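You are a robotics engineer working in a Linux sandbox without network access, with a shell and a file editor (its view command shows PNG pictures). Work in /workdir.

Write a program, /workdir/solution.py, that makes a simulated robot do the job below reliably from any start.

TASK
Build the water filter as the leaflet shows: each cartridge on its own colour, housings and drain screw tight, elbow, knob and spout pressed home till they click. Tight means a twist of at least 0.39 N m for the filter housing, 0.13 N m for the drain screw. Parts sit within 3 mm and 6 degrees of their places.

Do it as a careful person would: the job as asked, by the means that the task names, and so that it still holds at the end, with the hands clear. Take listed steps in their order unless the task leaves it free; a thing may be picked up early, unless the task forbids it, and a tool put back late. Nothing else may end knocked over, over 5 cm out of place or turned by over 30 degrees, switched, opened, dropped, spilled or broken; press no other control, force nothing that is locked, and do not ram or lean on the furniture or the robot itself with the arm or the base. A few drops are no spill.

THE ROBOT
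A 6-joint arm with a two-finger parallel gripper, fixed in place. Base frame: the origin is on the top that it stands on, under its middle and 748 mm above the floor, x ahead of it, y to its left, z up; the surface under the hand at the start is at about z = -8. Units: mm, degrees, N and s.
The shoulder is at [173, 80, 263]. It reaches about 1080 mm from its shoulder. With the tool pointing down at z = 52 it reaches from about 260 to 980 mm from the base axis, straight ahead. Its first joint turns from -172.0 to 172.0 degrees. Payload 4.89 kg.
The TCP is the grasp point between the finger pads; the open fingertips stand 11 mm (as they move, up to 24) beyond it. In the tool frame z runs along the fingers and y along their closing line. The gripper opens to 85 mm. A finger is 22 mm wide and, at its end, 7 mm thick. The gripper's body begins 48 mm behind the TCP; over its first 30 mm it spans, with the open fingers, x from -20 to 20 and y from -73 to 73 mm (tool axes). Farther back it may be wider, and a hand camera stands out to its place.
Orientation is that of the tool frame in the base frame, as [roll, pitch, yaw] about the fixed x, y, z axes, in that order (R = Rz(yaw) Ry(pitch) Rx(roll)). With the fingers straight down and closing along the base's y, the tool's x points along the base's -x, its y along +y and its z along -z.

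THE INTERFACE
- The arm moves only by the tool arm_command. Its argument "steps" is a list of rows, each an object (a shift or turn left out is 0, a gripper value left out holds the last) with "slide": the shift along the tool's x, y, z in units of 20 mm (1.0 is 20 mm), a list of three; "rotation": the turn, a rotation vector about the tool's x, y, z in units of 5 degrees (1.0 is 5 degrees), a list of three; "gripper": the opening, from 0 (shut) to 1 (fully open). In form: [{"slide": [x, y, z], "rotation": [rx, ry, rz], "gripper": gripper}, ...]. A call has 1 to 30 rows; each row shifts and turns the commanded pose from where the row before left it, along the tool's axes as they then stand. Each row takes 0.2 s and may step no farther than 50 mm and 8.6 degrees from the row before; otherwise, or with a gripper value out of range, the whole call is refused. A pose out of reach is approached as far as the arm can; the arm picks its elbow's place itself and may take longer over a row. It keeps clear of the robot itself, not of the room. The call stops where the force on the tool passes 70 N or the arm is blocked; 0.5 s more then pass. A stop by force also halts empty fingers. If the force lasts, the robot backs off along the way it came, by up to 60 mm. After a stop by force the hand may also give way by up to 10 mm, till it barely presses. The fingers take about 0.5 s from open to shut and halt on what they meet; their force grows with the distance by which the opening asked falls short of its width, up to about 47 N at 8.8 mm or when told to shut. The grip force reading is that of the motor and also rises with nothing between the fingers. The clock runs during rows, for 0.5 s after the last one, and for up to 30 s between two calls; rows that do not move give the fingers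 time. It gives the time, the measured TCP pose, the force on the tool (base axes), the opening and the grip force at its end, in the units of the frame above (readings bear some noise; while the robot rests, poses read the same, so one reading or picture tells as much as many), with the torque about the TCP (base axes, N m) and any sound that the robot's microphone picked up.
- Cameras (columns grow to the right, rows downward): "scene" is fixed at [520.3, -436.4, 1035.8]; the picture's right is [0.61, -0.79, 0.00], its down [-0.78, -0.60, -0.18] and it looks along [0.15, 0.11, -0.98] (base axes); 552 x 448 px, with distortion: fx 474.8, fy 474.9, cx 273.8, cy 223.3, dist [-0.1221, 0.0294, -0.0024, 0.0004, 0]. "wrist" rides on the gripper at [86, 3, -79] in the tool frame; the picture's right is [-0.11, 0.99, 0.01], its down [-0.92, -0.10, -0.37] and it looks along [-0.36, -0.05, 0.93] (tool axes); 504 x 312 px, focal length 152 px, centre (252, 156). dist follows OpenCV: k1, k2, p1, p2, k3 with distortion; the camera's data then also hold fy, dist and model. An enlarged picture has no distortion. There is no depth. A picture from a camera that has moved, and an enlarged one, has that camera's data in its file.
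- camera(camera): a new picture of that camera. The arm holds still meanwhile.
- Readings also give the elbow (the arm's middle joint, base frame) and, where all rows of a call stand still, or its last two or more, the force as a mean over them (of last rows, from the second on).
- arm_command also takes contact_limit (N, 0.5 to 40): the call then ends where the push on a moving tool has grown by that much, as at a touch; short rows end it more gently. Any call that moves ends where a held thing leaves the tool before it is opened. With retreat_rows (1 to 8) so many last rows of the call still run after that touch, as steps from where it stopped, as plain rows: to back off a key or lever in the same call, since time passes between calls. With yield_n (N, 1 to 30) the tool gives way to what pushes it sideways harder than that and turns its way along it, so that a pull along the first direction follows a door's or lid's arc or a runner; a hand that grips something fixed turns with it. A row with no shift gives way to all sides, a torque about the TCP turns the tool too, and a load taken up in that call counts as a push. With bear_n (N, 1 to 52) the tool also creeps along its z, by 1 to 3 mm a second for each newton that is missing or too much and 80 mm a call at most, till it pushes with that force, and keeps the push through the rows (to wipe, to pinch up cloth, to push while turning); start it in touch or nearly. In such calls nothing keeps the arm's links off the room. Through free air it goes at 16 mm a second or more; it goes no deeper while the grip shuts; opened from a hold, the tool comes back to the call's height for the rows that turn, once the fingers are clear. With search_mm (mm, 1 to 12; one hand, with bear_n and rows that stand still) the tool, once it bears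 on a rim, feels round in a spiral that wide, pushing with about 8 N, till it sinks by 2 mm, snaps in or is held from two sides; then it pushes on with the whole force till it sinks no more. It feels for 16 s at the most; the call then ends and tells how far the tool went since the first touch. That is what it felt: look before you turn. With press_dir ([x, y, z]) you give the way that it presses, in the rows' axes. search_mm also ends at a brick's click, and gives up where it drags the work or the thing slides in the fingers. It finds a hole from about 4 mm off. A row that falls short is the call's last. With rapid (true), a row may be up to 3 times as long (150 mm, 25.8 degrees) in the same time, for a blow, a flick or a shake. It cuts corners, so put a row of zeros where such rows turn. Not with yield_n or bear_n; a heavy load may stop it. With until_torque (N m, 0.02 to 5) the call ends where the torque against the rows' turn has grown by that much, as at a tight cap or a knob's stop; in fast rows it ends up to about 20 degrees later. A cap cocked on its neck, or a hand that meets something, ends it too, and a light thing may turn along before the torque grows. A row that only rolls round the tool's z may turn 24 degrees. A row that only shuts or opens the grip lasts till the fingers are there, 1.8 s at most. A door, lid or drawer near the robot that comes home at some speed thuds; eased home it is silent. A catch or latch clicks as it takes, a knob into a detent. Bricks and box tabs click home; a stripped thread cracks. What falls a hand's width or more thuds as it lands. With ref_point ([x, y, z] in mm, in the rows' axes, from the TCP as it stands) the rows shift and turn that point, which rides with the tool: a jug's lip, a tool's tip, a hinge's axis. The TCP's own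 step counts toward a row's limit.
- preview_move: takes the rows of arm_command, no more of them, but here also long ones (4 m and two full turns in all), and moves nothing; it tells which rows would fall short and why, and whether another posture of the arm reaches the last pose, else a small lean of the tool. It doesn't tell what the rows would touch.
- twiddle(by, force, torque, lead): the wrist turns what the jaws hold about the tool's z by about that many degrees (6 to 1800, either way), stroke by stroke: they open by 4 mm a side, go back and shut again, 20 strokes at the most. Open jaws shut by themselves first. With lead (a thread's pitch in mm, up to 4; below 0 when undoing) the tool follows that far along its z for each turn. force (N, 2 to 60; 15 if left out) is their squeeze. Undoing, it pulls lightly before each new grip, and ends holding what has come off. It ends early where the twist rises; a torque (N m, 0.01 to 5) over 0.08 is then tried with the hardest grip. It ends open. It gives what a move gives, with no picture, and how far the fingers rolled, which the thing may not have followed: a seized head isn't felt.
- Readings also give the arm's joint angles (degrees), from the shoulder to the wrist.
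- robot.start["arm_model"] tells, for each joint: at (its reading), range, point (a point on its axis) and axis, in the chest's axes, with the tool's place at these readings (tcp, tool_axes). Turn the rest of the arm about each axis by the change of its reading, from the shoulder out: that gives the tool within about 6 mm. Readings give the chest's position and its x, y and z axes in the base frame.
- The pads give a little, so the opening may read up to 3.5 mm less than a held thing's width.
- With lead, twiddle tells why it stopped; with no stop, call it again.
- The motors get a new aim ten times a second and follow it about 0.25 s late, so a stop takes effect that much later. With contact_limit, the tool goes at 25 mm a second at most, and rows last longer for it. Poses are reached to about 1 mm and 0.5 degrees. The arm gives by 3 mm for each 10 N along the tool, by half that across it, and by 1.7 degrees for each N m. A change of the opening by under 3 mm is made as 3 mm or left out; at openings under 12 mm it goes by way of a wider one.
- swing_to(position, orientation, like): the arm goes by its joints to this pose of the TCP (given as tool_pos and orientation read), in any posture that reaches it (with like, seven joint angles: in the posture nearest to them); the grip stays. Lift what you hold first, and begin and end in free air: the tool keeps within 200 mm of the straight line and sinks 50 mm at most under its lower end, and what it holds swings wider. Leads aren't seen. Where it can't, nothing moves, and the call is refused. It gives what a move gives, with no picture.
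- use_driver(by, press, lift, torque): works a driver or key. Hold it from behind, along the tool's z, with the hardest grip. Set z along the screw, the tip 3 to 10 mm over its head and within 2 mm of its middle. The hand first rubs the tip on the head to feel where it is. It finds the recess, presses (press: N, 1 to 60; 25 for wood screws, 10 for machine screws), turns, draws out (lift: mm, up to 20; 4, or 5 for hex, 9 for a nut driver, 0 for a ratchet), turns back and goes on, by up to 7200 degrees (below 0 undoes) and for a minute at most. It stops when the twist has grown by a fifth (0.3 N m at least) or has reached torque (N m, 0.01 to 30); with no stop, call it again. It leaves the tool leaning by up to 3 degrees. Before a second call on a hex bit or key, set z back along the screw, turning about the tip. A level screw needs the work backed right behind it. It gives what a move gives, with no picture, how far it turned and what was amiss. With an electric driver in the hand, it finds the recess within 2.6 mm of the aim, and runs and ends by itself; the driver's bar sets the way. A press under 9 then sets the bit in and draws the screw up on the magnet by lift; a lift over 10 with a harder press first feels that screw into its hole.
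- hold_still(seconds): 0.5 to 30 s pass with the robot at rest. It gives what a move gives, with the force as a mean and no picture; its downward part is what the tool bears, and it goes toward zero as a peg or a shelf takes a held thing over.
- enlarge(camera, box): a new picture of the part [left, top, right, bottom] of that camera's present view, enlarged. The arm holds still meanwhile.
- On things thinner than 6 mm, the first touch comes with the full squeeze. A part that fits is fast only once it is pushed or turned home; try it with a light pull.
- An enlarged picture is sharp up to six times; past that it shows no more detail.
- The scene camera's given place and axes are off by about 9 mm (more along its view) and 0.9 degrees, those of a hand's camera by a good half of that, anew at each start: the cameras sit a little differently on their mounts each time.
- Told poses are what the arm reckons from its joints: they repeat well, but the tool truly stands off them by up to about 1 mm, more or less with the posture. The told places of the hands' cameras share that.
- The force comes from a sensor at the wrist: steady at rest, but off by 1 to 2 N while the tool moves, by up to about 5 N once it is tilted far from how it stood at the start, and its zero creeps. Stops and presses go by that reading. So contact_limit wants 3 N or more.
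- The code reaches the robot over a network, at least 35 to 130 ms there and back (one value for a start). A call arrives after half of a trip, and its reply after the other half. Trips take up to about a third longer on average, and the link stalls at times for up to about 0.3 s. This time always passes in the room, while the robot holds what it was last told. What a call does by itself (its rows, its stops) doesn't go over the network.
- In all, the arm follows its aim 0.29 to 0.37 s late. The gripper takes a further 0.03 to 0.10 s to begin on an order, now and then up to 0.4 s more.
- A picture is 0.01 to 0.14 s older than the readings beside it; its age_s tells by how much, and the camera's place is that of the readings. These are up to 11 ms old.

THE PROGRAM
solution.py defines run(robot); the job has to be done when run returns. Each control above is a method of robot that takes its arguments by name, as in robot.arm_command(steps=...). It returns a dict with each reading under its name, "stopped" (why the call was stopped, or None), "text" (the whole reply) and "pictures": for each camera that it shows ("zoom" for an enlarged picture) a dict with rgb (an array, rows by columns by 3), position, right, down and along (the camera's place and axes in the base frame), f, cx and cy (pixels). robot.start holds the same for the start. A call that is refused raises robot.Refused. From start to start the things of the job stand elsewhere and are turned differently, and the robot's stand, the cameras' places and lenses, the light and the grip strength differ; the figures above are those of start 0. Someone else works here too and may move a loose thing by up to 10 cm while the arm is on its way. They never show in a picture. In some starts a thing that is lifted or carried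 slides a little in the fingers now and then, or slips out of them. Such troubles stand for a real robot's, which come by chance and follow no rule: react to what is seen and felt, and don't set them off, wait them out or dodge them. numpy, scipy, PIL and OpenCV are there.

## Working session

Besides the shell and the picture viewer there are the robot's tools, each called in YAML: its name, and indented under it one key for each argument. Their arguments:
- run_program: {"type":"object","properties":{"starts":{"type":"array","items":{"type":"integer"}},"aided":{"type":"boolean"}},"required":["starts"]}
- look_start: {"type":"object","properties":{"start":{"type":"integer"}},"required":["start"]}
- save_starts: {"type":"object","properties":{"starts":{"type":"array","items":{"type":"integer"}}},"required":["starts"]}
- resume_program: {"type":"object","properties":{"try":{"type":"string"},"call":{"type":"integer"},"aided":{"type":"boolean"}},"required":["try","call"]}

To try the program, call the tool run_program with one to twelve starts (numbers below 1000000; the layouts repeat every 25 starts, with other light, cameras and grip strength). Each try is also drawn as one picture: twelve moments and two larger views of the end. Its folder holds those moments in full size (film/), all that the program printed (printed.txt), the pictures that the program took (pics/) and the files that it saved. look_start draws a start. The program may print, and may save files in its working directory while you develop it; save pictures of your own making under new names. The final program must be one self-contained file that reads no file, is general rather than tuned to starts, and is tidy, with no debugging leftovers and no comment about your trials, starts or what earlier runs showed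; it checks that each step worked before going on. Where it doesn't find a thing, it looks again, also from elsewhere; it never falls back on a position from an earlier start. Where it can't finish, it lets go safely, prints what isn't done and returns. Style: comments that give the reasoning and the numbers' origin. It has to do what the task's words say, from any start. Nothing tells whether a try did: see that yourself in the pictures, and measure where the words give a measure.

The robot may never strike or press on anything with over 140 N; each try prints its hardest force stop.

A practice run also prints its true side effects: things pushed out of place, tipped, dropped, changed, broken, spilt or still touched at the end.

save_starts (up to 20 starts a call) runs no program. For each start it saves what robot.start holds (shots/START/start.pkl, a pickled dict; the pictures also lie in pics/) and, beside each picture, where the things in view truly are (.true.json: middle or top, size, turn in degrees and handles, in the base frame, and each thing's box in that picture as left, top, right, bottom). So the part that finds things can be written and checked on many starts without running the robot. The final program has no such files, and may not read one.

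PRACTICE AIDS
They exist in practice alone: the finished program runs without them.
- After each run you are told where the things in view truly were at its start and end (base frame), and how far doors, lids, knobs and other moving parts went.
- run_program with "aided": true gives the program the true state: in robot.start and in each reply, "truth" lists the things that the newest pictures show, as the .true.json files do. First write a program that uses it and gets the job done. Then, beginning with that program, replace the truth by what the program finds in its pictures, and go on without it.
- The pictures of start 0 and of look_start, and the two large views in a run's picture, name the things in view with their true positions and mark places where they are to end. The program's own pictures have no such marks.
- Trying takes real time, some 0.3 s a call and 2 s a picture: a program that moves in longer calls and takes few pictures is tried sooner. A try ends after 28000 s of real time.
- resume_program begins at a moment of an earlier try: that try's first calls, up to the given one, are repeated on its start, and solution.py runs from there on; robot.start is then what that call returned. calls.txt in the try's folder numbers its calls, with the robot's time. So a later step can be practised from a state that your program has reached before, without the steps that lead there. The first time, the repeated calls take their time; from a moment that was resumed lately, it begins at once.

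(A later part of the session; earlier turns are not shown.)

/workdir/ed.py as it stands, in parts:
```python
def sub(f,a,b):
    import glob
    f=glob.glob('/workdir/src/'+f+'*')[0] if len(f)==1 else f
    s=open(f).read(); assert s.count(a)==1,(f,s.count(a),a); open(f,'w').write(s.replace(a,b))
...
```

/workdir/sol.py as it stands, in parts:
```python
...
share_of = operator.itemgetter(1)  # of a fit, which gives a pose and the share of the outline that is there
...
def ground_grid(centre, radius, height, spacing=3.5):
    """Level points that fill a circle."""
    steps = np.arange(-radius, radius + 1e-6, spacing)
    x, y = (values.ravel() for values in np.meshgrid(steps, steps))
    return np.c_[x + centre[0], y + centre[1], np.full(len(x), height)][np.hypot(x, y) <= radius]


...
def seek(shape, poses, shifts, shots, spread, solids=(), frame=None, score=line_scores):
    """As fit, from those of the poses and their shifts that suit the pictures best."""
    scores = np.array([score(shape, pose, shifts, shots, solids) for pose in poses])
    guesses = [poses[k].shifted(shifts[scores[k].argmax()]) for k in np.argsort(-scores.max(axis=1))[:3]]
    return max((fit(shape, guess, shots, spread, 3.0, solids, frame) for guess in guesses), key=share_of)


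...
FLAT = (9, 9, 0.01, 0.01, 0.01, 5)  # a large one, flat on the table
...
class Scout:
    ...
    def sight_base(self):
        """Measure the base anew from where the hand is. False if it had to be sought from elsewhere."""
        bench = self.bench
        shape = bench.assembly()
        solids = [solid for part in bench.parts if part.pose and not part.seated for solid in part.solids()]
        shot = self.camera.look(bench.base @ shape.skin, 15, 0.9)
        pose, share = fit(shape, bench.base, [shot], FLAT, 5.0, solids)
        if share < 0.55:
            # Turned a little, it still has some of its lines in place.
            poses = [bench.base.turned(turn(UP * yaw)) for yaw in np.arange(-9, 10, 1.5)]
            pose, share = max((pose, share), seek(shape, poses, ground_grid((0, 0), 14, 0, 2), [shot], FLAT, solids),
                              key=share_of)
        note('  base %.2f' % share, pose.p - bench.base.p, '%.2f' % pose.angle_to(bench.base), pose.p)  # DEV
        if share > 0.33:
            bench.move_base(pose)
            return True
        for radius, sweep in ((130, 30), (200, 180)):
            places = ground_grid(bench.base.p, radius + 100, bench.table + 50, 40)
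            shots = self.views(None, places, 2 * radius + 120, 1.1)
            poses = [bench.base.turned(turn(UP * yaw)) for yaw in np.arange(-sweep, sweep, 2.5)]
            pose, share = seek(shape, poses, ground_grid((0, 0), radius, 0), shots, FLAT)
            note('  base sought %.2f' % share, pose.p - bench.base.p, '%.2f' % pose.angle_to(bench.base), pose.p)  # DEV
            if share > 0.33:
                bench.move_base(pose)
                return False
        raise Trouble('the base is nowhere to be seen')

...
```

```bash
cd /workdir && cat ed.py build.py && cat exp/dev.py && cat exp/show.sh && wc -l src/*.py
```

```text
def sub(f,a,b):
    import glob
    f=glob.glob('/workdir/src/'+f+'*')[0] if len(f)==1 else f
    s=open(f).read(); assert s.count(a)==1,(f,s.count(a),a); open(f,'w').write(s.replace(a,b))
def cut(f,a,b,new):
    "replace from the start of a up to (not including) b"
    import glob
    f=glob.glob('/workdir/src/'+f+'*')[0] if len(f)==1 else f
    s=open(f).read(); assert s.count(a)==1,(f,s.count(a),a); i=s.index(a); j=s.index(b,i+1) if b else len(s); open(f,'w').write(s[:i]+new+s[j:])
"build.py [tail.py...]: with no tail, the clean program (no # DEV lines)"
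import sys,glob
full=''.join(open(f).read() for f in sorted(glob.glob('/workdir/src/*.py')))
src=full if sys.argv[1:] else ''.join(l for l in full.splitlines(True) if not l.rstrip().endswith('# DEV'))
for f in sys.argv[1:]: src+='\n'+(open(f).read() if f.endswith('.py') else f)+'\n'
open('/workdir/solution.py','w').write(src.rstrip()+'\n')
open('/workdir/sol.py','w').write(full)
compile(src,'solution.py','exec')
import time as _time, traceback as _tb, pickle as _pk, sys as _sys
np.set_printoptions(precision=1, suppress=True, linewidth=200)
_S = dict(t=0.0, truth=[], calls=0)
_N = open('notes.txt', 'w'); _print = print
def note(*a): _print('%.0f #%d' % (_S['t'], _S['calls']), *a, file=_N, flush=True)
def print(*a): note('PRINT', *a); _print(*[str(x)[:90] for x in a], flush=True)
class _Robot:
    def __init__(s, r): s.r, s.start, s.Refused = r, r.start, r.Refused
    def __getattr__(s, name):
        def call(**k):
            r = getattr(s.r, name)(**k); _S['calls'] += 1
            _S['t'] = r.get('time', _S['t'])
            if r.get('truth'): _S['truth'] = r['truth'] + _S['truth'][:30]
            if r.get('heard'): note('    HEARD', r['heard'])
            if r.get('stopped') and not any(w in k for w in ('contact_limit', 'until_torque')): note('    STOP', r['stopped'][:150])
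            return r
        return call
_NAMES = {'white cartridge': 'sediment', 'black cartridge': 'carbon', 'orange cartridge': 'resin', 'knob': 'flow knob', 'base': 'filter base'}
def _true(part, pose=None):
    pose = pose or part.pose
    pts = pose @ part.shape.skin; mid = pose @ part.shape.middle
    T = [t for t in _S['truth'] if _NAMES.get(part.kind.name, part.kind.name) in t['name']]
    if not T: return ''
    t = min(T, key=lambda t: round(dist(t['centre'], mid) / 30))
    return 'TRUE%s tilt %s' % (np.array(t['centre']) - mid, t['tilt'])
def _final(f, robot):
    "judge the end state from the truth (aided only)"
    T = robot.camera(camera='scene').get('truth') or []
    T += robot.camera(camera='wrist').get('truth') or []
    B = [t for t in T if t['name'] == 'filter base']
    for t in T if B else ():
        off = turn(-UP * B[0]['yaw']) @ (np.array(t['centre']) - B[0]['centre']) / f.bench.scale + 21 * UP
        if np.hypot(*off[:2]) < 140: note('FINAL', t['name'], off, 'turn %.0f' % wrap(t['yaw'] - B[0]['yaw']), 'tilt', t.get('tilt'))
_run = run
def run(robot):
    log = []; old = Camera.tiles
    def tiles(s, low, high, zoom):
        _S['truth'] = []; first = _S['calls'] + 1
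        sh = old(s, low, high, zoom); sh.number = len(log)
        log.append((sh.image.shape[0] // 312, sh.image.shape[1] // 504, s.arm.pose.p, s.arm.pose.R, s.arm.opening)); return sh
    Camera.tiles = tiles
    me = []; init = Fitter.__init__
    def _init(s, r): init(s, r); me.append(s)
    Fitter.__init__ = _init
    states = []
    def spy(name):
        f = getattr(Fitter, name)
        def g(s, *a, **k):
            b = s.bench; P = lambda p: p and (p.p, p.R); B = lambda x: x and (x.pose.p, x.pose.R, x.half)
            conv = lambda v: ('part', b.parts.index(v)) if v in b.parts else ('pose', P(v)) if isinstance(v, Pose) else ('shots', [x.number for x in v]) if isinstance(v, list) and v and isinstance(v[0], Shot) else ('v', v if type(v) in (int, float, tuple, str) else None)
            states.append(dict(name=name, call=_S['calls'], shot=len(log), args=[conv(v) for v in a], base=P(b.base), scale=b.scale, table=b.table, white=b.white, walls=[B(x) for x in b.walls], centre=b.centre, rack=B(b.rack), ridge=B(b.ridge[0] if b.ridge else None), boards=[B(x) for x in b.boards],
                               parts=[(p.kind.name, P(p.pose), p.at, p.facing, p.seated, p.fast) for p in b.parts], tool=P(s.arm.pose), held=b.held and b.parts.index(b.held), hold=P(b.hold), q=s.arm.q, opening=s.arm.opening))
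            return f(s, *a, **k)
        setattr(Fitter, name, g)
    for name in ('transfer', 'match', 'sight_hold', 'sight_base', 'install', 'find', 'screw_down', 'press_home'): spy(name)
    try: _run(_Robot(robot)); _final(me[0], robot)
    except Exception: _tb.print_exc(file=_sys.stdout); raise
    finally:
        s = me[0]; note('END cpu %.0f' % _time.process_time())
        _pk.dump(dict(log=log, states=states, lens=(s.camera.lens.p, s.camera.lens.R), cal=(s.bench.base.p, s.bench.base.R, s.bench.scale, s.camera.correction)), open('log.pkl', 'wb'))
#!/bin/bash
# show.sh RUN PARTNUMBER : the notes of one part, short
awk -v p="PART $2 " 'index($0,p){f=1} f{print} f&&/RESULT/{exit} f&&/PART/&&!index($0,p){exit}' runs/$1/notes.txt | grep -v "${3:-sits\|guide\|base 0\|proud\|weight\|rival\|tried\|propped}" | sed 's/  */ /g; s/\(0\.[0-9][0-9]\)[0-9]\{6,\}/\1/; s/stopped in row.*//' | cut -c1-135
   267 src/a_geometry.py
   227 src/b_arm.py
    99 src/c_parts.py
   388 src/d_vision.py
   221 src/e_search.py
   194 src/f_bench.py
   384 src/g_plan.py
   244 src/h_scout.py
   516 src/i_job.py
  2540 total
```

```bash
cd /workdir && python3 - <<'E'
from ed import *
sub('h','''            pose, share = max((pose, share), seek(shape, poses, ground_grid((0, 0), 14, 0, 2), [shot], FLAT, solids),
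                              key=share_of)
''','''            rival = seek(shape, poses, ground_grid((0, 0), 14, 0, 2), [shot], FLAT, solids)
            # Seen end on, it fits nearly as well a few degrees off, so it counts as moved only on clear grounds.
            if share <= 0.33 or share_of(rival) > share + 0.1:
                pose, share = rival
''')
E
cat src/a_geometry.py src/b_arm.py
```

```text
"""Builds the water filter as its leaflet shows.

The robot first looks the bench over with the hand's camera. It finds the filter base, which also
gives the kit's scale, the table's height and the camera's error, and then the loose parts, each by
fitting a model of its outline to the pictures. It then takes the leaflet's steps in their order:
seal rings, core tubes, cartridges on the discs of their colours, housings, drain screw, elbow and
knob, spout. Each part is looked at before it is gripped, in the jaws, and in its seat; threads are
tightened by the twist at the wrist, and push fits are pressed till they are heard to click. A part
that has been moved or has slipped is sought anew.

The sections build on each other: geometry, arm, kit, vision, bench, planning, looking round, job.
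"""
import collections
import contextlib
import functools
import heapq
import itertools
import operator

import cv2
import numpy as np
from scipy import ndimage
from scipy.spatial.distance import cdist
from scipy.spatial.transform import Rotation

# --------------------------------------------------------------------------------------------------
# Geometry. Lengths are in mm and angles in degrees throughout.
# --------------------------------------------------------------------------------------------------

EX, EY, UP = np.eye(3)


def unit(v):
    v = np.asarray(v, float)
    return v / np.maximum(np.linalg.norm(v, axis=-1, keepdims=True), 1e-9)


def dot(a, b):
    return np.einsum('...i,...i', a, b)


def cross(a, b):
    """As np.cross, which is slow for single vectors."""
    return np.array([a[1] * b[2] - a[2] * b[1], a[2] * b[0] - a[0] * b[2], a[0] * b[1] - a[1] * b[0]])


def dist(a, b):
    return float(np.linalg.norm(np.subtract(a, b)))


def turn(vector):
    """The rotation matrix of a rotation vector."""
    return cv2.Rodrigues(np.radians(np.asarray(vector, float)))[0]


def turn_vector(matrix):
    return np.degrees(Rotation.from_matrix(matrix).as_rotvec())


def level(angle):
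    """The level unit vector with that heading."""
    return np.array([np.cos(np.radians(angle)), np.sin(np.radians(angle)), 0.0])


def spokes(count):
    return np.array([level(360 * k / count) for k in range(count)])


def heading(v):
    return float(np.degrees(np.arctan2(v[1], v[0])))


def wrap(angle, period=360.0):
    return (angle + period / 2) % period - period / 2


def angle_between(a, b):
    return float(np.degrees(np.arccos(np.clip(unit(a) @ unit(b), -1, 1))))


def swing_onto(a, b):
    """The least rotation that takes direction a to direction b."""
    return turn(unit(cross(a, b)) * angle_between(a, b))


def across(axis):
    """Two unit vectors square to the axis and to each other."""
    u = unit(cross(axis, EX if abs(axis[0]) < 0.9 else EY))
    return u, cross(axis, u)


class Pose:
    """A frame: its origin p, and its axes as the columns of R."""

    def __init__(self, p=(0, 0, 0), R=np.eye(3)):
        self.p, self.R = np.array(p, float), np.array(R, float)
        self.x, self.y, self.z = self.R.T

    def __matmul__(self, other):
        if isinstance(other, Pose):
            return Pose(self @ other.p, self.R @ other.R)
        return np.asarray(other) @ self.R.T + self.p

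    def inverse(self):
        return Pose(-self.R.T @ self.p, self.R.T)

    def local(self, points):
        return (np.asarray(points) - self.p) @ self.R

    def shifted(self, by):
        return Pose(self.p + by, self.R)

    def turned(self, matrix, about=None):
        about = self.p if about is None else about
        return Pose(about + matrix @ (self.p - about), matrix @ self.R)

    def toward(self, other, share):
        return Pose(self.p + share * (other.p - self.p),
                    self.R @ turn(share * turn_vector(self.R.T @ other.R)))

    def angle_to(self, other):
        return float(np.degrees(np.arccos(np.clip((np.sum(self.R * other.R) - 1) / 2, -1, 1))))


# Sight lines that graze a solid by less than this pass it, so that it doesn't hide its own outline.
GRAZE = 0.15


class Rod:
    """A cylinder or cone from a to b (points, or heights on the z axis), perhaps with a bore.

    rims tells which of its ends show as a line in a picture; a clear rod hides nothing; lobes is
    the share by which the radius swells and shrinks, eight times round; a domed rod is round at b.
    """

    def __init__(self, a, b, radius, end_radius=None, bore=0.0, rims=(0, 1), clear=False, lobes=0.0, domed=False):
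        self.a, self.b = (v * UP if np.isscalar(v) else np.array(v, float) for v in (a, b))
        self.radii = np.array([radius, radius if end_radius is None else end_radius], float)
        self.bore, self.rims, self.clear, self.lobes, self.domed = bore, rims, clear, lobes, domed
        self.length, self.axis = dist(self.a, self.b), unit(self.b - self.a)
        self.middle = (self.a + self.b) / 2
        self.reach = float(np.hypot(self.length / 2, self.radii.max()))

    def placed(self, pose, scale=1.0):
        return Rod(pose @ (self.a * scale), pose @ (self.b * scale), *self.radii * scale,
                   self.bore * scale, self.rims, self.clear, self.lobes, self.domed)

    def distance(self, points):
        """How far the points are from the solid; below zero inside it."""
        d = points - self.a
        t = d @ self.axis
        r = np.sqrt(np.maximum(dot(d, d) - t * t, 0))
        radial = r - self.radii[0] - np.diff(self.radii) * np.clip(t / self.length, 0, 1)
        if self.bore:
            radial = np.maximum(radial, self.bore - r)
        axial = np.abs(t - self.length / 2) - self.length / 2
        return (np.hypot(np.maximum(radial, 0), np.maximum(axial, 0))
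                + np.minimum(np.maximum(radial, axial), 0))

    def hides(self, points, eye):
        """Which points it hides: their sight lines run between its ends, mantle and bore."""
        if self.clear:
            return np.zeros(len(points), bool)
        start, ray = points - self.a, eye - points
        height, climb = start @ self.axis, ray @ self.axis + 1e-9
        ends = (np.array([[GRAZE], [self.length - GRAZE]]) - height) / climb
        start, ray = start - np.outer(height, self.axis), ray - np.outer(climb, self.axis)
        speed = dot(ray, ray) + 1e-9
        nearest = -dot(start, ray) / speed
        miss = dot(start, start) - nearest ** 2 * speed
        outer, inner = (np.sqrt(np.maximum(radius ** 2 - miss, 0) / speed)
                        for radius in (self.radii.min() - GRAZE, self.bore and self.bore + GRAZE))
        enter = np.maximum(np.maximum(ends.min(axis=0), nearest - outer), 0)
        leave = np.minimum(np.minimum(ends.max(axis=0), nearest + outer), 1)
        return (enter < leave) & ((enter < nearest - inner) | (leave > nearest + inner))

    def circle(self, share, radius, spacing):
        """Points round the axis at that share of the length, and their tangents."""
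        u, v = across(self.axis)
        angles = np.linspace(0, 2 * np.pi, max(6, int(2 * np.pi * radius / spacing)), endpoint=False)
        angles = angles[:, None]
        out, along = np.cos(angles) * u + np.sin(angles) * v, np.cos(angles) * v - np.sin(angles) * u
        return (self.a + share * (self.b - self.a) + radius * (1 - self.lobes * np.cos(8 * angles)) * out,
                along + 8 * self.lobes * np.sin(8 * angles) * out)

    def lines(self, eye, spacing):
        """Points and tangents of its rims and of its two flanks as seen from the eye."""
        for end in self.rims:
            for radius in filter(None, (self.radii[end], self.bore)):
                yield self.circle(end, radius, spacing)
        if self.domed:
            yield Rod(self.b, eye, 0).circle(0, self.radii[1], spacing)
        height = (eye - self.a) @ self.axis
        aside = eye - self.a - height * self.axis
        slope = (self.radii[1] - self.radii[0]) / self.length
        cosine = (self.radii[0] + slope * height) / max(np.linalg.norm(aside), 1e-6)
        # A foreshortened flank gets fewer points, so that it counts as much as it shows.
        count = round(self.length * np.linalg.norm(aside) / dist(eye, self.a) / spacing)
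        if abs(cosine) < 1 and count:
            shares = (np.arange(count)[:, None] + 0.5) / count
            for sine in np.sqrt(1 - cosine ** 2) * np.array([-1, 1]):
                out = cosine * unit(aside) + sine * cross(self.axis, unit(aside))
                first, last = self.a + self.radii[0] * out, self.b + self.radii[1] * out
                yield first + shares * (last - first), np.tile(unit(last - first), (count, 1))

    def skin(self, spacing):
        """Points spread over its mantle and its end faces."""
        shares = np.linspace(0, 1, int(self.length / spacing) + 2)
        rings = [(share, np.interp(share, (0, 1), self.radii)) for share in shares]
        rings += [(end, radius) for end in self.rims
                  for radius in np.arange(self.radii[end] - spacing, self.bore, -spacing)]
        return np.concatenate([self.circle(*ring, spacing)[0] for ring in rings])


class Box:
    """A box between two corners that are given in a frame."""

    def __init__(self, low, high, pose=Pose()):
        self.pose = Pose(pose @ (np.add(low, high) / 2), pose.R)
        self.half = np.abs(np.subtract(high, low)) / 2
        self.middle, self.reach = self.pose.p, float(np.linalg.norm(self.half))

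    def placed(self, pose, scale=1.0):
        return Box(-self.half * scale, self.half * scale, pose @ Pose(self.middle * scale, self.pose.R))

    def distance(self, points):
        d = np.abs(self.pose.local(points)) - self.half
        return np.linalg.norm(np.maximum(d, 0), axis=-1) + np.minimum(d.max(axis=-1), 0)

    def hides(self, points, eye):
        start = self.pose.local(points)
        faces = (np.array([-1, 1])[:, None, None] * (self.half - GRAZE) - start) / (
            self.pose.local(eye) - start + 1e-9)
        return np.maximum(faces.min(axis=0).max(axis=1), 0) < np.minimum(faces.max(axis=0).min(axis=1), 1)


def hidden(points, eye, solids):
    """Which of the points lie behind one of the solids."""
    covered = np.zeros(len(points), bool)
    if len(points):
        rays = unit(points - eye)
        for solid in solids:
            toward = solid.middle - eye
            if toward @ toward - max((rays @ toward).max(), 0) ** 2 < solid.reach ** 2:
                covered |= solid.hides(points, eye)
    return covered


class Shape:
    """A part's solid, made of rods, in the part's own frame."""

    def __init__(self, rods, scale=1.0):
        self.rods = [rod.placed(Pose(), scale) for rod in rods]
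        self.skin = np.concatenate([rod.skin(6.0) for rod in self.rods])
        self.middle = (self.skin.min(axis=0) + self.skin.max(axis=0)) / 2
        self.reach = float(np.linalg.norm(self.skin - self.middle, axis=1).max())
        self.longest = np.eye(3)[np.ptp(self.skin, axis=0).argmax()]

    def outline(self, pose, eye, spacing):
        """Points and tangents of the lines that it shows to the eye when it stands at the pose."""
        eye = pose.local(eye)
        lines = [line for rod in self.rods for line in rod.lines(eye, spacing)]
        points, tangents = (np.concatenate(column) for column in zip(*lines))
        seen = ~hidden(points, eye, self.rods)
        return pose @ points[seen], tangents[seen] @ pose.R.T


# --------------------------------------------------------------------------------------------------
# The arm: kinematics, its bulk, and moves along a list of poses.
# --------------------------------------------------------------------------------------------------

FULL_OPENING = 85.0
PAD_WIDTH = 22.0


class Trouble(Exception):
    """A step didn't work out; the caller looks again and tries anew."""


class Blocked(Trouble):
    """Something is in the way of the hand or the arm."""


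def tool_axes(azimuth, tilt=0.0):
    """Jaws level, the camera toward azimuth; a tilt above 0 points the fingers that way too."""
    x = level(azimuth)
    return np.column_stack([x, cross(-UP, x), -UP]) @ turn(EY * tilt)


def tip_length(opening):
    """How far the fingertips stand beyond the TCP: 11 mm open and 24 shut, on links of 57 mm."""
    return float(np.sqrt(57.0 ** 2 - (opening / 2 - 5.5) ** 2) - 32.7)


def beads(a, b, radius, spacing=None):
    """A row of spheres (x, y, z, radius) from a to b."""
    count = int(dist(a, b) / (spacing or radius)) + 2
    return np.c_[np.linspace(a, b, count), np.full(count, radius)]


def carried(pose, spheres):
    return np.column_stack([pose @ spheres[:, :3], spheres[:, 3]])


class Kinematics:
    """Closed-form kinematics of the elbow-up posture that the arm starts in."""

    def __init__(self, start):
        model = start['arm_model']
        points, side = np.array(model['point']), np.array(model['axis'][1])
        self.origin = points[0] + start['chest position']
        self.upper, self.fore = dist(points[0], points[3]), dist(points[3], points[4])
        self.shoulder_offset, self.fore_offset, self.offset = (points[[1, 4, 5]] - points[0]) @ side
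        to_tcp = np.array(model['tcp']) - points[5]
        self.link, self.hand = (abs(to_tcp @ model['axis'][joint]) for joint in (5, 6))
        # The third of the seven listed joints is a dummy. The limits keep the arm off its stops
        # and off its singular postures: the straight elbow and the aligned wrist.
        self.low, self.high = np.delete(np.array(model['range']), 2, axis=0).T + [[4], [-4]]
        self.low[2], self.low[4], self.high[4] = 10.0, 18.0, 162.0

    def joints(self, pose):
        """The joint angles for a pose of the TCP, or None where it is out of reach."""
        centre = pose.p - self.hand * pose.z - self.origin
        radius = np.hypot(*centre[:2])
        if radius < 1.2 * self.offset:
            return None
        q1 = heading(centre) - np.degrees(np.arcsin(self.offset / radius))
        out, side = level(q1), level(q1 + 90)
        pitch = np.arctan2(-pose.z @ out, -pose.z[2])
        link = np.cos(pitch) * out - np.sin(pitch) * UP
        u, z = (centre - self.link * link) @ np.c_[out, UP]
        cosine = (u * u + z * z - self.upper ** 2 - self.fore ** 2) / (2 * self.upper * self.fore)
        if abs(cosine) > 1:
            return None
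        q3 = np.arccos(cosine)
        q2 = np.arctan2(u, z) - np.arctan2(self.fore * np.sin(q3), self.upper + self.fore * cosine)
        q5 = np.arccos(np.clip(pose.z @ side, -1, 1))
        q6 = np.arctan2(pose.y @ link, -pose.x @ link)
        q = np.r_[q1, np.degrees([q2, q3, q2 + q3 - pitch, q5, q6])]
        return q if np.all((q >= self.low) & (q <= self.high)) else None

    def chain(self, q):
        """The elbow, the three points of the wrist, and the pose of the TCP."""
        out, side = level(q[0]), level(q[0] + 90)
        a, b, pitch = np.radians([q[1], q[1] + q[2], q[1] + q[2] - q[3]])
        elbow = self.origin + self.fore_offset * side + self.upper * (np.sin(a) * out + np.cos(a) * UP)
        first = elbow + self.fore * (np.sin(b) * out + np.cos(b) * UP)
        second = first + (self.offset - self.fore_offset) * side
        link = np.cos(pitch) * out - np.sin(pitch) * UP
        third = second + self.link * link
        z = turn(-link * q[4]) @ side
        R = np.column_stack([-link, cross(link, z), z]) @ turn(UP * q[5])
        return (elbow, first, second, third), Pose(third + self.hand * z, R)

    def bulk(self, q):
        """Forearm and wrist as spheres, and upper arm and forearm as rods for the hand to avoid."""
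        (elbow, first, second, third), pose = self.chain(q)
        side = level(q[0] + 90)
        # Each wrist housing juts out behind its joint.
        spheres = [beads(elbow, first, 48), beads(first - 20 * side, second, 48, 30),
                   beads(second - 25 * unit(third - second), third, 48, 30),
                   beads(third - 25 * pose.z, third, 48, 30)]
        upper = self.origin + self.shoulder_offset * side, elbow + (self.shoulder_offset - self.fore_offset) * side
        return np.concatenate(spheres), [Rod(*upper, 65), Rod(elbow, first, 50)]


@functools.lru_cache
def hand_spheres(opening, lens):
    """The hand as spheres in the tool frame, as measured in pictures of it from two sides."""
    half, tip = opening / 2, tip_length(opening)
    finger = [beads((x, half + 3.5, tip - 3.5), (x, half + 3.5, tip - 36), 3.8, 5) for x in (-7.5, 0, 7.5)]
    finger += [beads((0, half + 8, tip - 13), (0, half + 8, tip - 40), 7)]
    for x in (-7, 7):
        finger += [beads((x, half + 9, tip - 47), (x, half + 26, tip - 50), 8.5),
                   beads((x, half + 26, tip - 50), (x, 58 + opening / 10, -68 - opening / 4), 8.5),
                   beads((1.6 * x, half + 9, tip - 47), (1.6 * x, 13, -80), 8)]
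    finger = np.concatenate(finger)
    camera = lens.p - 16 * lens.z
    return np.concatenate([
        finger, finger * (1, -1, 1, 1),
        beads((0, -12, -70), (0, 12, -70), 22, 12), beads((0, -24, -88), (0, 24, -88), 23, 16),
        beads((0, 0, -128), (0, 0, -220), 42, 20), beads((-38, 0, -102), (-38, 0, -110), 26),
        beads(camera - 5 * lens.x, camera + 5 * lens.x, 22), beads(camera, (38, 0, -122), 14)])


def row_between(here, there):
    """The row of a command that leads from one pose to the other."""
    return {'slide': (here.local(there.p) / 20).round(6).tolist(),
            'rotation': (turn_vector(here.R.T @ there.R) / 5).round(6).tolist()}


class Arm:
    """Moves the robot and keeps its latest readings."""

    def __init__(self, robot):
        self.robot = robot
        self.kinematics, self.previews = Kinematics(robot.start), {}
        self.heard, self.zero, self.zero_torque = '', 0.0, np.zeros(3)
        self.read(robot.start)
        # Rows add up from the commanded pose, which under load is not the measured one.
        self.aim = self.pose

    def read(self, reply):
        self.pose = Pose(reply['tool_pos'],
                         Rotation.from_euler('xyz', reply['orientation'], degrees=True).as_matrix())
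        self.q = np.delete(np.array(reply['joint angles'], float), 2)
        self.force = np.array(reply['contact_force'], float)
        self.torque = np.array(reply['wrist_torque'], float)
        self.opening = reply['grip_width']
        self.squeeze = reply['grasp_force']  # DEV
        self.stopped = reply['stopped'] or 'out of reach' in reply['text'] and 'the arm fell short'
        self.heard += str(reply.get('heard', ''))

    def command(self, rows, **options):
        try:
            self.read(self.robot.arm_command(steps=rows, **options))
        except self.robot.Refused as refusal:
            raise Trouble(f'the move was refused: {refusal}') from refusal

    def gets_along(self, poses):
        """Whether the arm can go through the poses without meeting the robot's body; the robot is asked."""
        way = [self.pose] + poses[::-(len(poses) // 30 + 1)][::-1]
        return 'fall short' not in self.robot.preview_move(steps=list(map(row_between, way, way[1:])))['text']

    def can_reach(self, pose):
        """The same for one pose. It is in doubt only if the arm is turned far round, leans back or is folded up."""
        q = self.kinematics.joints(pose)
        if q is None or abs(q[0]) < 95 and q[1] > -10 and q[2] < 139:
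            return q is not None
        posture = tuple(np.round(q / (4, 6, 3, 12, 12, 30)))
        if posture not in self.previews:
            way = [self.kinematics.chain(joints)[1] for joints in np.linspace(self.q, q, 13)]
            self.previews[posture] = self.gets_along(way)
        return self.previews[posture]

    def unloaded(self):
        """In free air the tool is where it was told to be."""
        self.aim = self.pose

    def trim(self):
        """In free air, before a touch: have the next move make up for the arm's miss, as far as that repeats."""
        self.aim = self.aim.toward(self.pose, 0.6)
        # The force reads off by up to 5 N, according to how the tool is tilted.
        self.zero, self.zero_torque = float(np.clip(self.force[2], -6, 6)), self.torque

    def follow(self, goals, step=40.0, swing=7.0, **options):
        """Go straight from pose to pose, by at most step and swing a row. False if stopped.

        A number among the poses sets the opening.
        """
        rows, way = [], [self.aim]
        for goal in goals:
            start = way[-1]
            if not isinstance(goal, Pose):
                rows.append({'gripper': float(np.clip(goal / FULL_OPENING, 0, 1))})
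                way.append(start)
                continue
            count = max(1, int(np.ceil(max(dist(start.p, goal.p) / step, start.angle_to(goal) / swing) - 1e-3)))
            for k in range(count):
                way.append(start.toward(goal, (k + 1) / count))
                rows.append(row_between(*way[-2:]))
        for first in range(0, len(rows), 30):
            leg = way[first:first + 31]
            self.command(rows[first:first + 30], **options)
            self.aim = leg[-1]
            if self.stopped:
                # A stop leaves the commanded pose on the path, as far along as the tool got.
                fine = [a.toward(b, share) for a, b in zip(leg, leg[1:]) for share in np.linspace(0, 1, 21)]
                self.aim = min(fine, key=lambda at: dist(at.p, self.pose.p) + at.angle_to(self.pose))
                return False
        return True

    def shift(self, by, **options):
        return self.follow([self.aim.shifted(by)], **options)

    def screwing(self, angle, advance=0.0):
        """Poses that roll the tool on by that angle, and advance it along its z."""
        shares = np.linspace(0, 1, 2 + int(abs(angle) / 120))[1:]
        return [self.aim @ Pose(share * advance * UP, turn(share * angle * UP)) for share in shares]

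    def grip(self, opening):
        self.follow([opening, self.aim])

    def rest(self):
        """Stand still for a moment: only then do force and torque read true."""
        self.command([{}, {}])

    def bear(self, force):
        """Press straight down. Giving way to the sides keeps the arm's flexing from dragging the base."""
        force = min(max(force + self.zero, 1), 52)
        self.command([{}] * 4, bear_n=force, press_dir=(-self.pose.R[2]).tolist(), yield_n=2)
        self.unloaded()
```

```bash
cd /workdir && cat src/i_job.py
```

```text
# --------------------------------------------------------------------------------------------------
# The job.
# --------------------------------------------------------------------------------------------------

# The leaflet's steps 6 to 8: each fitting, its port, and its heading on the base.
FITTINGS = [(SCREW, PORTS[1], 0), (ELBOW, PORTS[0], 180), (KNOB, PORTS[2], 0), (SPOUT, PORTS[3], -90)]
# For each thread its pitch, and the twist to leave it at: well over the 0.39 and 0.13 N m asked.
THREADS = {HOUSING: (3.0, 0.5), SCREW: (1.75, 0.26)}
PUSH_FITS = (ELBOW, KNOB, SPOUT)


@contextlib.contextmanager
def blaming(part, tool):
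    """If the hand gets blocked meanwhile, the part is next gripped another way than at that pose of the tool."""
    try:
        yield
    except Blocked:
        part.failed_grasps.append(tool)
        raise


class Fitter(Scout):
    """Takes the parts to the base one by one and makes them fast."""

    def come_down(self, way):
        """Follow the way to its last pose, slowly enough to stop at a touch."""
        arm, goal = self.arm, way[-1]
        arm.unloaded()
        if arm.follow(way[:-1] + [goal.shifted(8 * unit(way[-2].p - goal.p))], contact_limit=8):
            arm.trim()
            arm.follow([goal], step=3, contact_limit=6)
        if arm.stopped and dist(arm.pose.p, goal.p) > 3:
            raise Blocked('something is in the way')

    def reach_for(self, part, tool, opening):
        """Bring the hand to a pose at the part, following the part if it is a little off."""
        planner, planned = self.planner, part.pose
        way = planner.way_out(tool, opening, Obstacles(self.bench.obstacles()), planner.hover(part, planned))[1]
        with blaming(part, tool):
            self.travel(way[-1])
        # Where it lies, the spout mirrors the table and hardly shows.
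        least = FAINT if part.kind is SPOUT and planned.z[2] < 0.9 else LIKELY
        if (self.sight_base() if part.seated else self.glance(part, least=least)) is False:
            raise Trouble('it is not where it was')
        if part.seated and part.kind in (SCREW, ELBOW, KNOB):
            self.glance(part, (1, 1, 0.3, 0.1, 0.1, 3))
        motion = part.pose @ planned.inverse()
        if abs(planned.z[2]) > 0.9 and part.kind.period < 360:
            motion = Pose(part.middle - planned @ part.shape.middle)
        if dist(motion @ tool.p, tool.p) > 6:
            raise Trouble('it has shifted')
        self.arm.grip(opening)
        with blaming(part, tool):
            self.come_down([motion @ pose for pose in way[::-1]])

    def take_hold(self, part, grasp):
        """Grip the part, and see how it sits in the jaws."""
        arm, bench, kind = self.arm, self.bench, part.kind
        flip = part.pose.inverse() @ grasp.tool @ grasp.hold
        self.reach_for(part, grasp.tool, grasp.opening)
        arm.grip(0)
        note('  gripped', arm.opening, '%.1f' % grasp.width, arm.force, arm.squeeze)  # DEV
        part.pose = part.pose @ flip
        # Level jaws don't tilt what stands straight, nor a round part that lies flat.
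        steep = abs(part.pose.z[2])
        lean = 0.7 if steep > 0.999 and kind is not SPOUT or steep < 0.04 and kind.period < 360 else 3
        slide = 0.8 if part.seated else 3
        # The pads give by up to 3.5 mm. While the part still rests on something its height is
        # known, so one view places it.
        if abs(arm.opening - grasp.width) > 3.5 or (
                self.glance(part, (slide, slide, 0.4, lean, lean, 8), FAINT) is False and not part.seated):
            part.failed_grasps.append(grasp.tool)
            arm.grip(grasp.width + 6)
            raise Trouble('the jaws missed it')
        bench.held, bench.hold = part, arm.pose.inverse() @ part.pose

    def lift(self, by):
        """Lift the held part free. No part weighs over 2 N, so a harder pull means that it is caught."""
        arm, part, start = self.arm, self.bench.held, self.arm.pose
        arm.shift(by * UP, contact_limit=6 if self.has_entered(part) else 12)
        self.keep_track()
        # The rack is loose and weighs only 4 N, but it hangs far to one side.
        laden = (part.kind in (TUBE, SPOUT) and arm.force[2] < arm.zero - 2.2
                 and dist(arm.torque, arm.zero_torque) > 0.14)
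        note('  weight %.1f %.2f' % (arm.zero - arm.force[2], dist(arm.torque, arm.zero_torque)))  # DEV
        if laden:
            arm.follow([start], step=3, contact_limit=12)
        if laden or arm.stopped and dist(arm.pose.p, start.p) < by - LIFT / 2:
            note('  lift', arm.pose.p - start.p, arm.force, arm.stopped)  # DEV
            part.stuck = part.kind in THREADS and self.has_entered(part)
            part.failed_grasps.append(start)
            arm.bear(1)
            self.keep_track()
            self.bench.held = None
            raise Trouble("it doesn't come up")

    def carry(self, *poses, **options):
        """Move the held part straight through the poses. False if that was stopped."""
        done = self.arm.follow([pose @ self.bench.hold.inverse() for pose in poses], **options)
        self.keep_track()
        return done

    def insert(self, part, goal):
        """Carry the held part over its seat and lower it into it, to the goal pose."""
        arm, bench, planner = self.arm, self.bench, self.planner
        on_base, depth = bench.base.inverse() @ goal, part.scale * (part.kind.entry - part.kind.rest)
        for _ in range(4):
            above = (bench.base @ on_base).shifted((depth + LIFT) * UP) @ bench.hold.inverse()
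            self.travel(above)
            self.sight_hold()
            if not self.sight_seat(part):
                continue
            goal = bench.base @ on_base
            tool = goal @ bench.hold.inverse()
            if planner.least_gap(tool, planner.body(arm.opening + RELEASE), Obstacles(bench.obstacles(part))) < -2.5:
                raise Trouble('held like this, it leaves the hand no room')
            if dist(tool.p[:2], above.p[:2]) < 10 and tool.angle_to(above) < 5:
                if self.lower(part, goal, depth):
                    return
                # Where it has jammed on the part under it, that may have come up with it.
                if part.under and not self.locate(part.under):
                    raise Trouble('the part under it has come out')
        raise Trouble("it won't go into its seat")

    def lower(self, part, goal, depth):
        """Lower the held part to the goal, feeling for the way where it catches. False if it stays caught."""
        arm, kind = self.arm, part.kind
        # A push fit stops short: at a knock it would click home, whichever way it faces.
        end = 1 if kind in PUSH_FITS else -kind.slack - 1
        # A housing that rests on the rim of its boss sinks when it is let go, or when it is turned.
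        near_enough = kind.slack * (2 if kind is HOUSING else 1)

        def left():
            self.keep_track()
            return part.pose.p[2] - goal.p[2]

        for height in (12, 7, 3):
            arm.trim()
            if not self.carry(goal.shifted((depth + height) * UP), contact_limit=6):
                break
        note('  over', part.pose.p - goal.p, arm.zero)  # DEV
        for _ in range(3):
            # At 10 mm/s the arm's lag adds only some 10 N to a touch; down a tube it may go faster.
            for height, step in [(depth - 5, 2), (12, 5)] * int(depth > 20) + [(end, 2)]:
                if height < left() and not arm.shift((height - left()) * UP, step=step, contact_limit=4):
                    break
            caught = left()
            note('  down', part.pose.p - goal.p, arm.force, arm.stopped and arm.stopped[:40])  # DEV
            if caught < 2.5 or kind is RING:
                break
            if kind not in PUSH_FITS:
                arm.bear(7)
                arm.bear(1)
                note('  searched', part.pose.p - goal.p, arm.force)  # DEV
            if left() < near_enough or left() > caught - 2 and not self.feel_round():
                break
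        if left() < near_enough:
            return True
        self.lift(depth + LIFT - left())
        return False

    def feel_round(self):
        """Slide the held part in widening circles over the edge that it has caught on. True if it sinks."""
        arm, caught = self.arm, self.arm.pose.p[2]
        # Only the arm's spring pushes, with 13 N, so the part can't shoot home when it slips in.
        low = arm.aim.shifted((caught - arm.aim.p[2] - 4) * UP)
        for offset in np.concatenate([1.5 * ring * spokes(4 * ring + 1) for ring in range(5)]):
            arm.follow([low.shifted(offset)], step=2)
            if arm.pose.p[2] < caught - 2:
                break
        note('    wriggled', offset, arm.pose.p - low.p, arm.force)  # DEV
        arm.shift((arm.pose.p - arm.aim.p) * UP)
        return arm.pose.p[2] < caught - 1.5

    def set_down(self, goal):
        """Carry the held part to a pose on the table and lower it till it touches."""
        part = self.bench.held
        self.travel(goal.shifted(LIFT * UP) @ self.bench.hold.inverse())
        self.sight_hold()
        self.arm.trim()
        self.carry(goal.shifted(10 * UP), goal.shifted(-8 * UP), step=2, contact_limit=4)
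        part.pose = part.pose.shifted((goal.p - part.pose.p) * UP)

    def let_go(self, part, opening):
        """Open the jaws that far and take the hand up and away from the part."""
        arm, planner = self.arm, self.planner
        opening = min(opening, FULL_OPENING)
        arm.grip(opening)
        arm.unloaded()
        self.bench.held = None
        height = planner.hover(part, part.pose) if part.pose else CLUTTER
        cost, way = planner.way_out(arm.pose, opening, Obstacles(self.bench.obstacles()), height)
        note('  slow way out') if cost == np.inf else 0  # DEV
        arm.follow(way[1:] + [FULL_OPENING], **({'contact_limit': 12} if cost == np.inf else {}))

    def transfer(self, part, move):
        """Make one move with the part, into its seat or aside."""
        note('  plan az %.0f tilt %.0f -> az %.0f tilt %.0f cost %.0f %.0f' % (heading(move.grasp.tool.y) + 90, np.degrees(np.arcsin(move.grasp.tool.x[2])), heading((move.goal @ move.grasp.hold.inverse()).y) + 90, np.degrees(np.arcsin((move.goal @ move.grasp.hold.inverse()).x[2])), move.grasp.cost, move.cost), move.goal.p)  # DEV
        self.take_hold(part, move.grasp)
        if part.kind is SPOUT and part.pose.z[2] > 0.98:
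            # It leans in its hole; drawn out askew, it would wedge there and take the rack along.
            self.arm.unloaded()
            self.carry(part.pose.turned(swing_onto(part.pose.z, UP)))
        self.lift(LIFT)
        with blaming(part, move.grasp.tool):
            if self.over_seat(part, move.goal):
                self.insert(part, move.goal)
            else:
                self.set_down(move.goal)
        self.let_go(part, self.arm.opening + RELEASE)

    def nudge(self, part):
        """Push a part out of a spot where the jaws can't get round it."""
        arm = self.arm
        tool, push = self.planner.nudge(part)
        self.reach_for(part, tool, 0)
        start = arm.pose
        arm.shift(push, contact_limit=5)
        # The tips come down some 7 mm short of it.
        part.pose = part.pose.shifted(max(dist(arm.pose.p, start.p) - 7, 0) * unit(push))
        arm.shift(-5 * unit(push))
        self.let_go(part, 0)

    def over_seat(self, part, pose, within=10):
        return part.at is not None and pose is not None and dist(pose.p[:2], self.bench.seat(part, 0).p[:2]) < within

    def has_entered(self, part):
        return self.over_seat(part, part.pose, 30) and part.pose.p[2] < self.bench.seat(part, part.kind.entry).p[2] + 5

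    def locate(self, part):
        """See where the part is, and whether that is in its seat and the right way round."""
        bench, kind = self.bench, part.kind

        def settle():
            height = kind.home if part.fast or kind is RING else kind.rest
            # Till it has clicked, the weight of its hook makes the spout lean as far as its port allows.
            lean = 2.7 * (kind is SPOUT and not part.fast)
            part.pose = Pose(bench.on_base(part.at, height), turn(UP * heading(part.pose.x))) @ tipped(0, lean)

        expected = self.over_seat(part, part.pose, 30) and abs(part.pose.z[2]) > 0.8
        if expected:
            settle()
        # From one side, a ring that hangs askew differs little from one that lies flat and shows all its outline.
        if not (expected and self.glance(part, SEATED, 0.85 if kind is RING else LIKELY) and self.sits(part)):
            if expected:
                # Work on the part may have dragged the base.
                self.sight_base()
                settle()
            if part.fast or part.stuck:
                part.pose = max((part.pose, LIKELY), self.inspect(part), key=share_of)[0]
            else:
                part.seated = False
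                if not self.find(part):
                    raise Trouble('it is nowhere to be seen')
                bench.push_walls_back()
        part.seated = part.fast or part.stuck or part.at is not None and self.sits(part)
        if part.seated:
            part.proud = part.middle[2] - (bench.seat(part, kind.home) @ part.shape.middle)[2]
            note('  proud %.1f' % part.proud)  # DEV
            if kind is not RING:
                settle()
        return part.seated

    def sits(self, part):
        kind, seat = part.kind, self.bench.seat(part, part.kind.home if part.fast else part.kind.rest)
        off = seat.local(part.middle) - part.shape.middle
        lean = angle_between(part.pose.z * np.sign(part.pose.z[2]) if kind.two_ended else part.pose.z, UP)
        yaw = wrap(heading(seat.R.T @ part.pose.x), kind.period) if kind.period else 0
        note('  sits', off, 'lean %.1f yaw %.1f' % (lean, yaw))  # DEV
        if kind is RING:
            # Round its boss a ring can't lean by over 17 degrees; if it does, one side is hooked inside the rim.
            return np.hypot(*off[:2]) < 5 and lean < 18
        foot = off if kind.two_ended else seat.local(part.pose.p)
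        # The spout is set upright and turned true when it is pressed home.
        true = lean < 10 and abs(yaw) < 20 if kind is SPOUT else lean < 6 and abs(yaw) < 3.5
        return np.hypot(*foot[:2]) < 3 and off[2] < kind.slack and true

    def tamp(self, part):
        """Push a ring that hangs on its boss down, with a fingertip on either side of the boss."""
        arm, bench = self.arm, self.bench
        opening = 2 * BOSS_RADIUS * bench.scale + 2.5
        tips = bench.on_base(part.at, PLATE_TOP + 5)
        poses = self.planner.rolls(tips + tip_length(opening) * UP, opening, Obstacles(bench.obstacles(part)))
        # The jaws close along the ring's slope, so that one finger meets its highest point.
        tool = max(poses, key=lambda pose: abs(pose.y @ unit(part.pose.z * (1, 1, 0))) - pose.angle_to(arm.pose) / 900)
        self.reach_for(part, tool.shifted(28 * UP), opening)
        arm.shift(-30 * UP, step=3, contact_limit=13)
        note('  tamped', arm.pose.p - tool.p, arm.force)  # DEV
        arm.shift(3 * UP)
        self.let_go(part, opening + 3)

    def screw_down(self, part):
        """Turn the part down its thread stroke by stroke, and tighten it."""
        arm, bench, kind = self.arm, self.bench, part.kind
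        pitch, twist = THREADS[kind]
        _, height, width, _ = kind.grips[0]
        width, opening = width * part.scale, width * part.scale + 8
        lowest = bench.on_base(part.at, kind.home + height - GRIP_DEPTH) + tip_length(width) * UP
        poses = self.planner.rolls(lowest, opening, Obstacles(bench.obstacles(part)))
        stroke = 5 * (len(poses) - 1)
        note('  stroke', stroke)  # DEV
        if stroke < 15:
            raise Trouble('no room to turn it')
        self.reach_for(part, poses[0].shifted(part.scale * (kind.rest - kind.home) * UP), opening)
        first, idle = arm.q[5], arm.torque[2]

        def regrip(closed):
            arm.unloaded()
            back = arm.screwing(first - arm.q[5])[:-1] + [Pose(arm.pose.p, poses[0].R)] * 2
            arm.follow([opening] + back + [closed], swing=22)

        # A light grip slips at the thread's end, before the base turns or the thread strips.
        light, needed, turned = width - 1.8, 360 * part.scale * (kind.rest - kind.home) / pitch, 0.0
        arm.grip(light)
        for _ in range(int(2 * needed / stroke) + 3):
            advance = min(pitch * stroke / 360, arm.pose.p[2] - lowest[2])
            if kind is HOUSING and turned + stroke > 0.7 * needed:
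                # Near the end the hand goes slowly, and leans with 5 N so that the base doesn't turn along.
                arm.shift(-(advance + 1.5) * UP)
                arm.follow(arm.screwing(stroke) + [arm.screwing(stroke, -1.5)[-1]], swing=5, until_torque=twist / 3)
            else:
                arm.follow(arm.screwing(stroke, advance), swing=15, until_torque=twist / 3)
            turned += arm.q[5] - first
            note('  turned %.0f' % turned, arm.pose.p - lowest, arm.force, arm.torque[2], arm.opening, arm.squeeze, arm.stopped and arm.stopped[:40]) if kind is HOUSING or arm.stopped or turned % 360 < stroke else 0  # DEV
            if arm.stopped or arm.torque[2] > idle + twist / 3:
                regrip(0)
                part.fast = self.tighten(twist, idle, min(0.7 * stroke, 30))
                if part.fast:
                    break
            regrip(light)
        self.let_go(part, opening)

    def tighten(self, twist, idle, room):
        """Turn on in small steps, by room at most, till the twist that is read between them is that far over idle."""
        arm = self.arm
        # The base is loose. Leaning on the part with 70 N for each N m holds it; the arm gives 3 mm for 10 N.
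        lean = 0.3 * 70 * twist * UP
        # The arm also gives 1.7 degrees for each N m, so at a hard stop a step adds 2.4 times the twist at most.
        step = 4 * twist
        arm.shift(-lean, step=4)
        for _ in range(int(room / step)):
            arm.follow(arm.screwing(step))
            note('    twist', arm.q[5], arm.torque[2], arm.force, arm.pose.p)  # DEV
            if arm.torque[2] > idle + twist:
                break
        tight = arm.torque[2] > idle + twist
        arm.shift((arm.pose.p - arm.aim.p) * UP)
        return tight

    def press_home(self, part):
        """Press the part down till it clicks: the spout by its pipe, the others with the shut fingertips."""
        arm, planner, others = self.arm, self.planner, self.bench.obstacles(part)
        if part.kind is SPOUT:
            grasp = next(planner.picks(part, part.pose, planner.grasps(part, part.pose, SPOUT.grips[:1]), others), None)
            if grasp is None:
                raise Trouble('no way to grip it')
            self.take_hold(part, grasp)
            # It is set upright and turned true first.
            arm.unloaded()
            self.carry(self.bench.seat(part, SPOUT.rest))
        else:
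            poses = planner.rolls(part.pose @ ((2 * part.shape.middle[2] + tip_length(0)) * UP), 0, Obstacles(others))
            self.reach_for(part, poses[len(poses) // 2].shifted(5 * UP), 0)
            arm.shift(-10 * UP, step=2, contact_limit=4)
        # A push fit takes up to 49 N; the last pushes add to the 52 N that bearing gives at most.
        start = arm.pose
        for force in (10, 25, 40, 52, 52, None, None, None):
            if force:
                arm.bear(force)
            else:
                arm.shift(-1.5 * UP)
            note('  press', force, arm.pose.p, arm.force, arm.heard)  # DEV
            part.fast = 'snap' in arm.heard or 'click' in arm.heard
            if part.fast or dist(arm.pose.p, start.p) > 10:
                break
        arm.bear(1)
        self.let_go(part, arm.opening + STRADDLE * (part.kind is SPOUT))

    def recover(self, part, trouble):
        """Free the hand, and see how things stand now."""
        arm, bench = self.arm, self.bench
        arm.rest()
        if bench.held and arm.opening > 2 and not self.has_entered(part):
            try:
                self.set_down(self.planner.way_to_unload(part, Grasp(arm.pose, arm.pose @ bench.hold, arm.opening)))
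            except Blocked:
                self.carry(part.pose.shifted(-400 * UP), contact_limit=4)
        if arm.opening < FULL_OPENING - 3 or isinstance(trouble, Blocked):
            self.let_go(part, arm.opening + RELEASE)
        if isinstance(trouble, Blocked):
            near = [other for other in bench.parts if other is not part and other.pose and not other.seated
                    and dist(other.middle[:2], arm.pose.p[:2]) < 200]
            self.sight_base()
            for other in near:
                self.find(other)
        self.locate(part)

    def work_on(self, part, step):
        """Repeat the step, which tells when there is no more to do, and get over any trouble. False if it fails."""
        trouble, troubles = None, []
        for _ in range(14):
            try:
                if trouble or not part.pose:
                    self.recover(part, trouble)
                    trouble = None
                if step(part):
                    return True
                self.locate(part)
            except Trouble as new:
                print(f'{part.kind.name}: {new}')
                trouble = new
                troubles.append(str(new))
                if troubles.count(str(new)) == 5:
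                    break
        return False

    def install(self, part):
        """Do the next thing that the part needs. True if it is home and needs nothing more."""
        kind = part.kind
        if part.under and not part.under.seated:
            if not self.work_on(part.under, self.install):
                raise Trouble('the part under it is missing')
        elif not part.seated:
            self.arm.heard = ''
            move = self.planner.next_move(part)
            if move:
                self.transfer(part, move)
            else:
                self.make_room(part)
        elif kind in THREADS and not part.fast:
            self.screw_down(part)
        elif kind in PUSH_FITS and not part.fast:
            self.press_home(part)
        elif kind is RING and part.proud > 1.5:
            self.tamp(part)
        else:
            return part.proud < min(kind.slack, 5)
        return False

    def confirm(self, part):
        """Look again at a part that is about to be covered, and put it right if need be."""
        self.locate(part)
        return self.install(part)

    def move_aside(self, part, needed):
        """Bring the part to a roomy spot, if that is needed and can be done."""
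        def step(_):
            moves = self.planner.moves_aside(part) if needed(part) else []
            if moves:
                self.transfer(part, moves[0])
            return not moves

        self.work_on(part, step)

    def make_room(self, part):
        """Free a part that the jaws can't get at: move its neighbour aside, or else push it out."""
        blocks = functools.partial(self.planner.blocks, part=part)
        for other in filter(blocks, self.bench.parts):
            self.move_aside(other, blocks)
            if not blocks(other):
                return
        self.nudge(part)

    def steps(self):
        """The leaflet's steps: each kind of part, its place on the base and its heading there."""
        bench = self.bench
        # The hand mostly comes from the robot's side, so the farthest boss is served first.
        order = np.argsort([-np.linalg.norm(bench.on_base(at, 0)) for at in BOSSES])
        return [(row[boss], BOSSES[boss], 0) for row in ([RING] * 3, [TUBE] * 3, bench.discs, [HOUSING] * 3)
                for boss in order] + FITTINGS

    def build(self):
        """Take the steps in their order, giving the kind of each part when it is home."""
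        bench, steps, topmost = self.bench, self.steps(), {}
        for number, (kind, at, facing) in enumerate(steps):
            loose = [part for part in bench.parts if part.at is None]
            # While only the rings are on, the hand still gets at what lies close by the base.
            for part in loose if number == 3 else ():
                if part.kind not in (TUBE, SPOUT):
                    self.move_aside(part, self.planner.hemmed_in)
            part = min((part for part in loose if part.kind is kind), key=self.planner.pick_cost)
            part.at, part.facing, part.under = at, facing, topmost.get(tuple(at))
            topmost[tuple(at)] = part
            note('PART', number, part.kind.name, part.at[0])  # DEV
            ready = part.under is None or self.work_on(part.under, self.confirm)
            if not (ready and self.work_on(part, self.install)):
                raise Trouble(f"the {kind.name} can't be fitted")
            yield kind

    def stand_back(self):
        """Set down what may still be held, and take the open hand well clear."""
        arm, part = self.arm, self.bench.held
        arm.unloaded()
        try:
            if part:
                arm.shift(-400 * UP, contact_limit=4)
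                part.pose = arm.pose @ self.bench.hold
                self.let_go(part, arm.opening + RELEASE)
            bearing = heading(arm.pose.p)
            self.travel(Pose(520 * level(bearing) + OVERVIEW_HEIGHT * UP, tool_axes(bearing + 180)))
        except Trouble as trouble:
            print(f'The hand stays where it is: {trouble}')


def run(robot):
    fitter = Fitter(robot)
    left = [kind for kind, count in KIT for _ in range(count)]
    try:
        fitter.survey()
        for kind in fitter.build():
            left.remove(kind)
    except Exception as error:
        # Whatever has ended the work, the hand still has to let go and clear out.
        print(f'The work ends here: {error!r}')
    fitter.stand_back()
    print('Not fitted: ' + ', '.join(kind.name for kind in left) if left else 'The water filter is built.')
```

```bash
cd /workdir && grep -n "clear grounds" -B6 -A4 src/h_scout.py && python3 exp/lint.py; python3 build.py exp/dev.py && wc -l solution.py
```

```text
186-        shot = self.camera.look(bench.base @ shape.skin, 15, 0.9)
187-        pose, share = fit(shape, bench.base, [shot], FLAT, 5.0, solids)
188-        if share < 0.55:
189-            # Turned a little, it still has some of its lines in place.
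190-            poses = [bench.base.turned(turn(UP * yaw)) for yaw in np.arange(-9, 10, 1.5)]
191-            rival = seek(shape, poses, ground_grid((0, 0), 14, 0, 2), [shot], FLAT, solids)
192:            # Seen end on, it fits nearly as well a few degrees off, so it counts as moved only on clear grounds.
193-            if share <= 0.33 or share_of(rival) > share + 0.1:
194-                pose, share = rival
195-        note('  base %.2f' % share, pose.p - bench.base.p, '%.2f' % pose.angle_to(bench.base), pose.p)  # DEV
196-        if share > 0.33:
unused in red_scores {'_solids'}
unused in _true {'pts'}
unused in run {'first'}
unused in tiles {'first'}
never read {'pts', '_'} undefined set()
attrs never read {'merit', 'rack_merit'}
long [1727, 1921, 1925, 2019, 2222, 2348, 2556, 2559, 2574, 2581, 2591, 2592, 2593, 2596, 2601] trailing [] 2602
spacing 2546
spacing 2547
spacing 2548
spacing 2560
spacing 2567
spacing 2576
2603 solution.py
```

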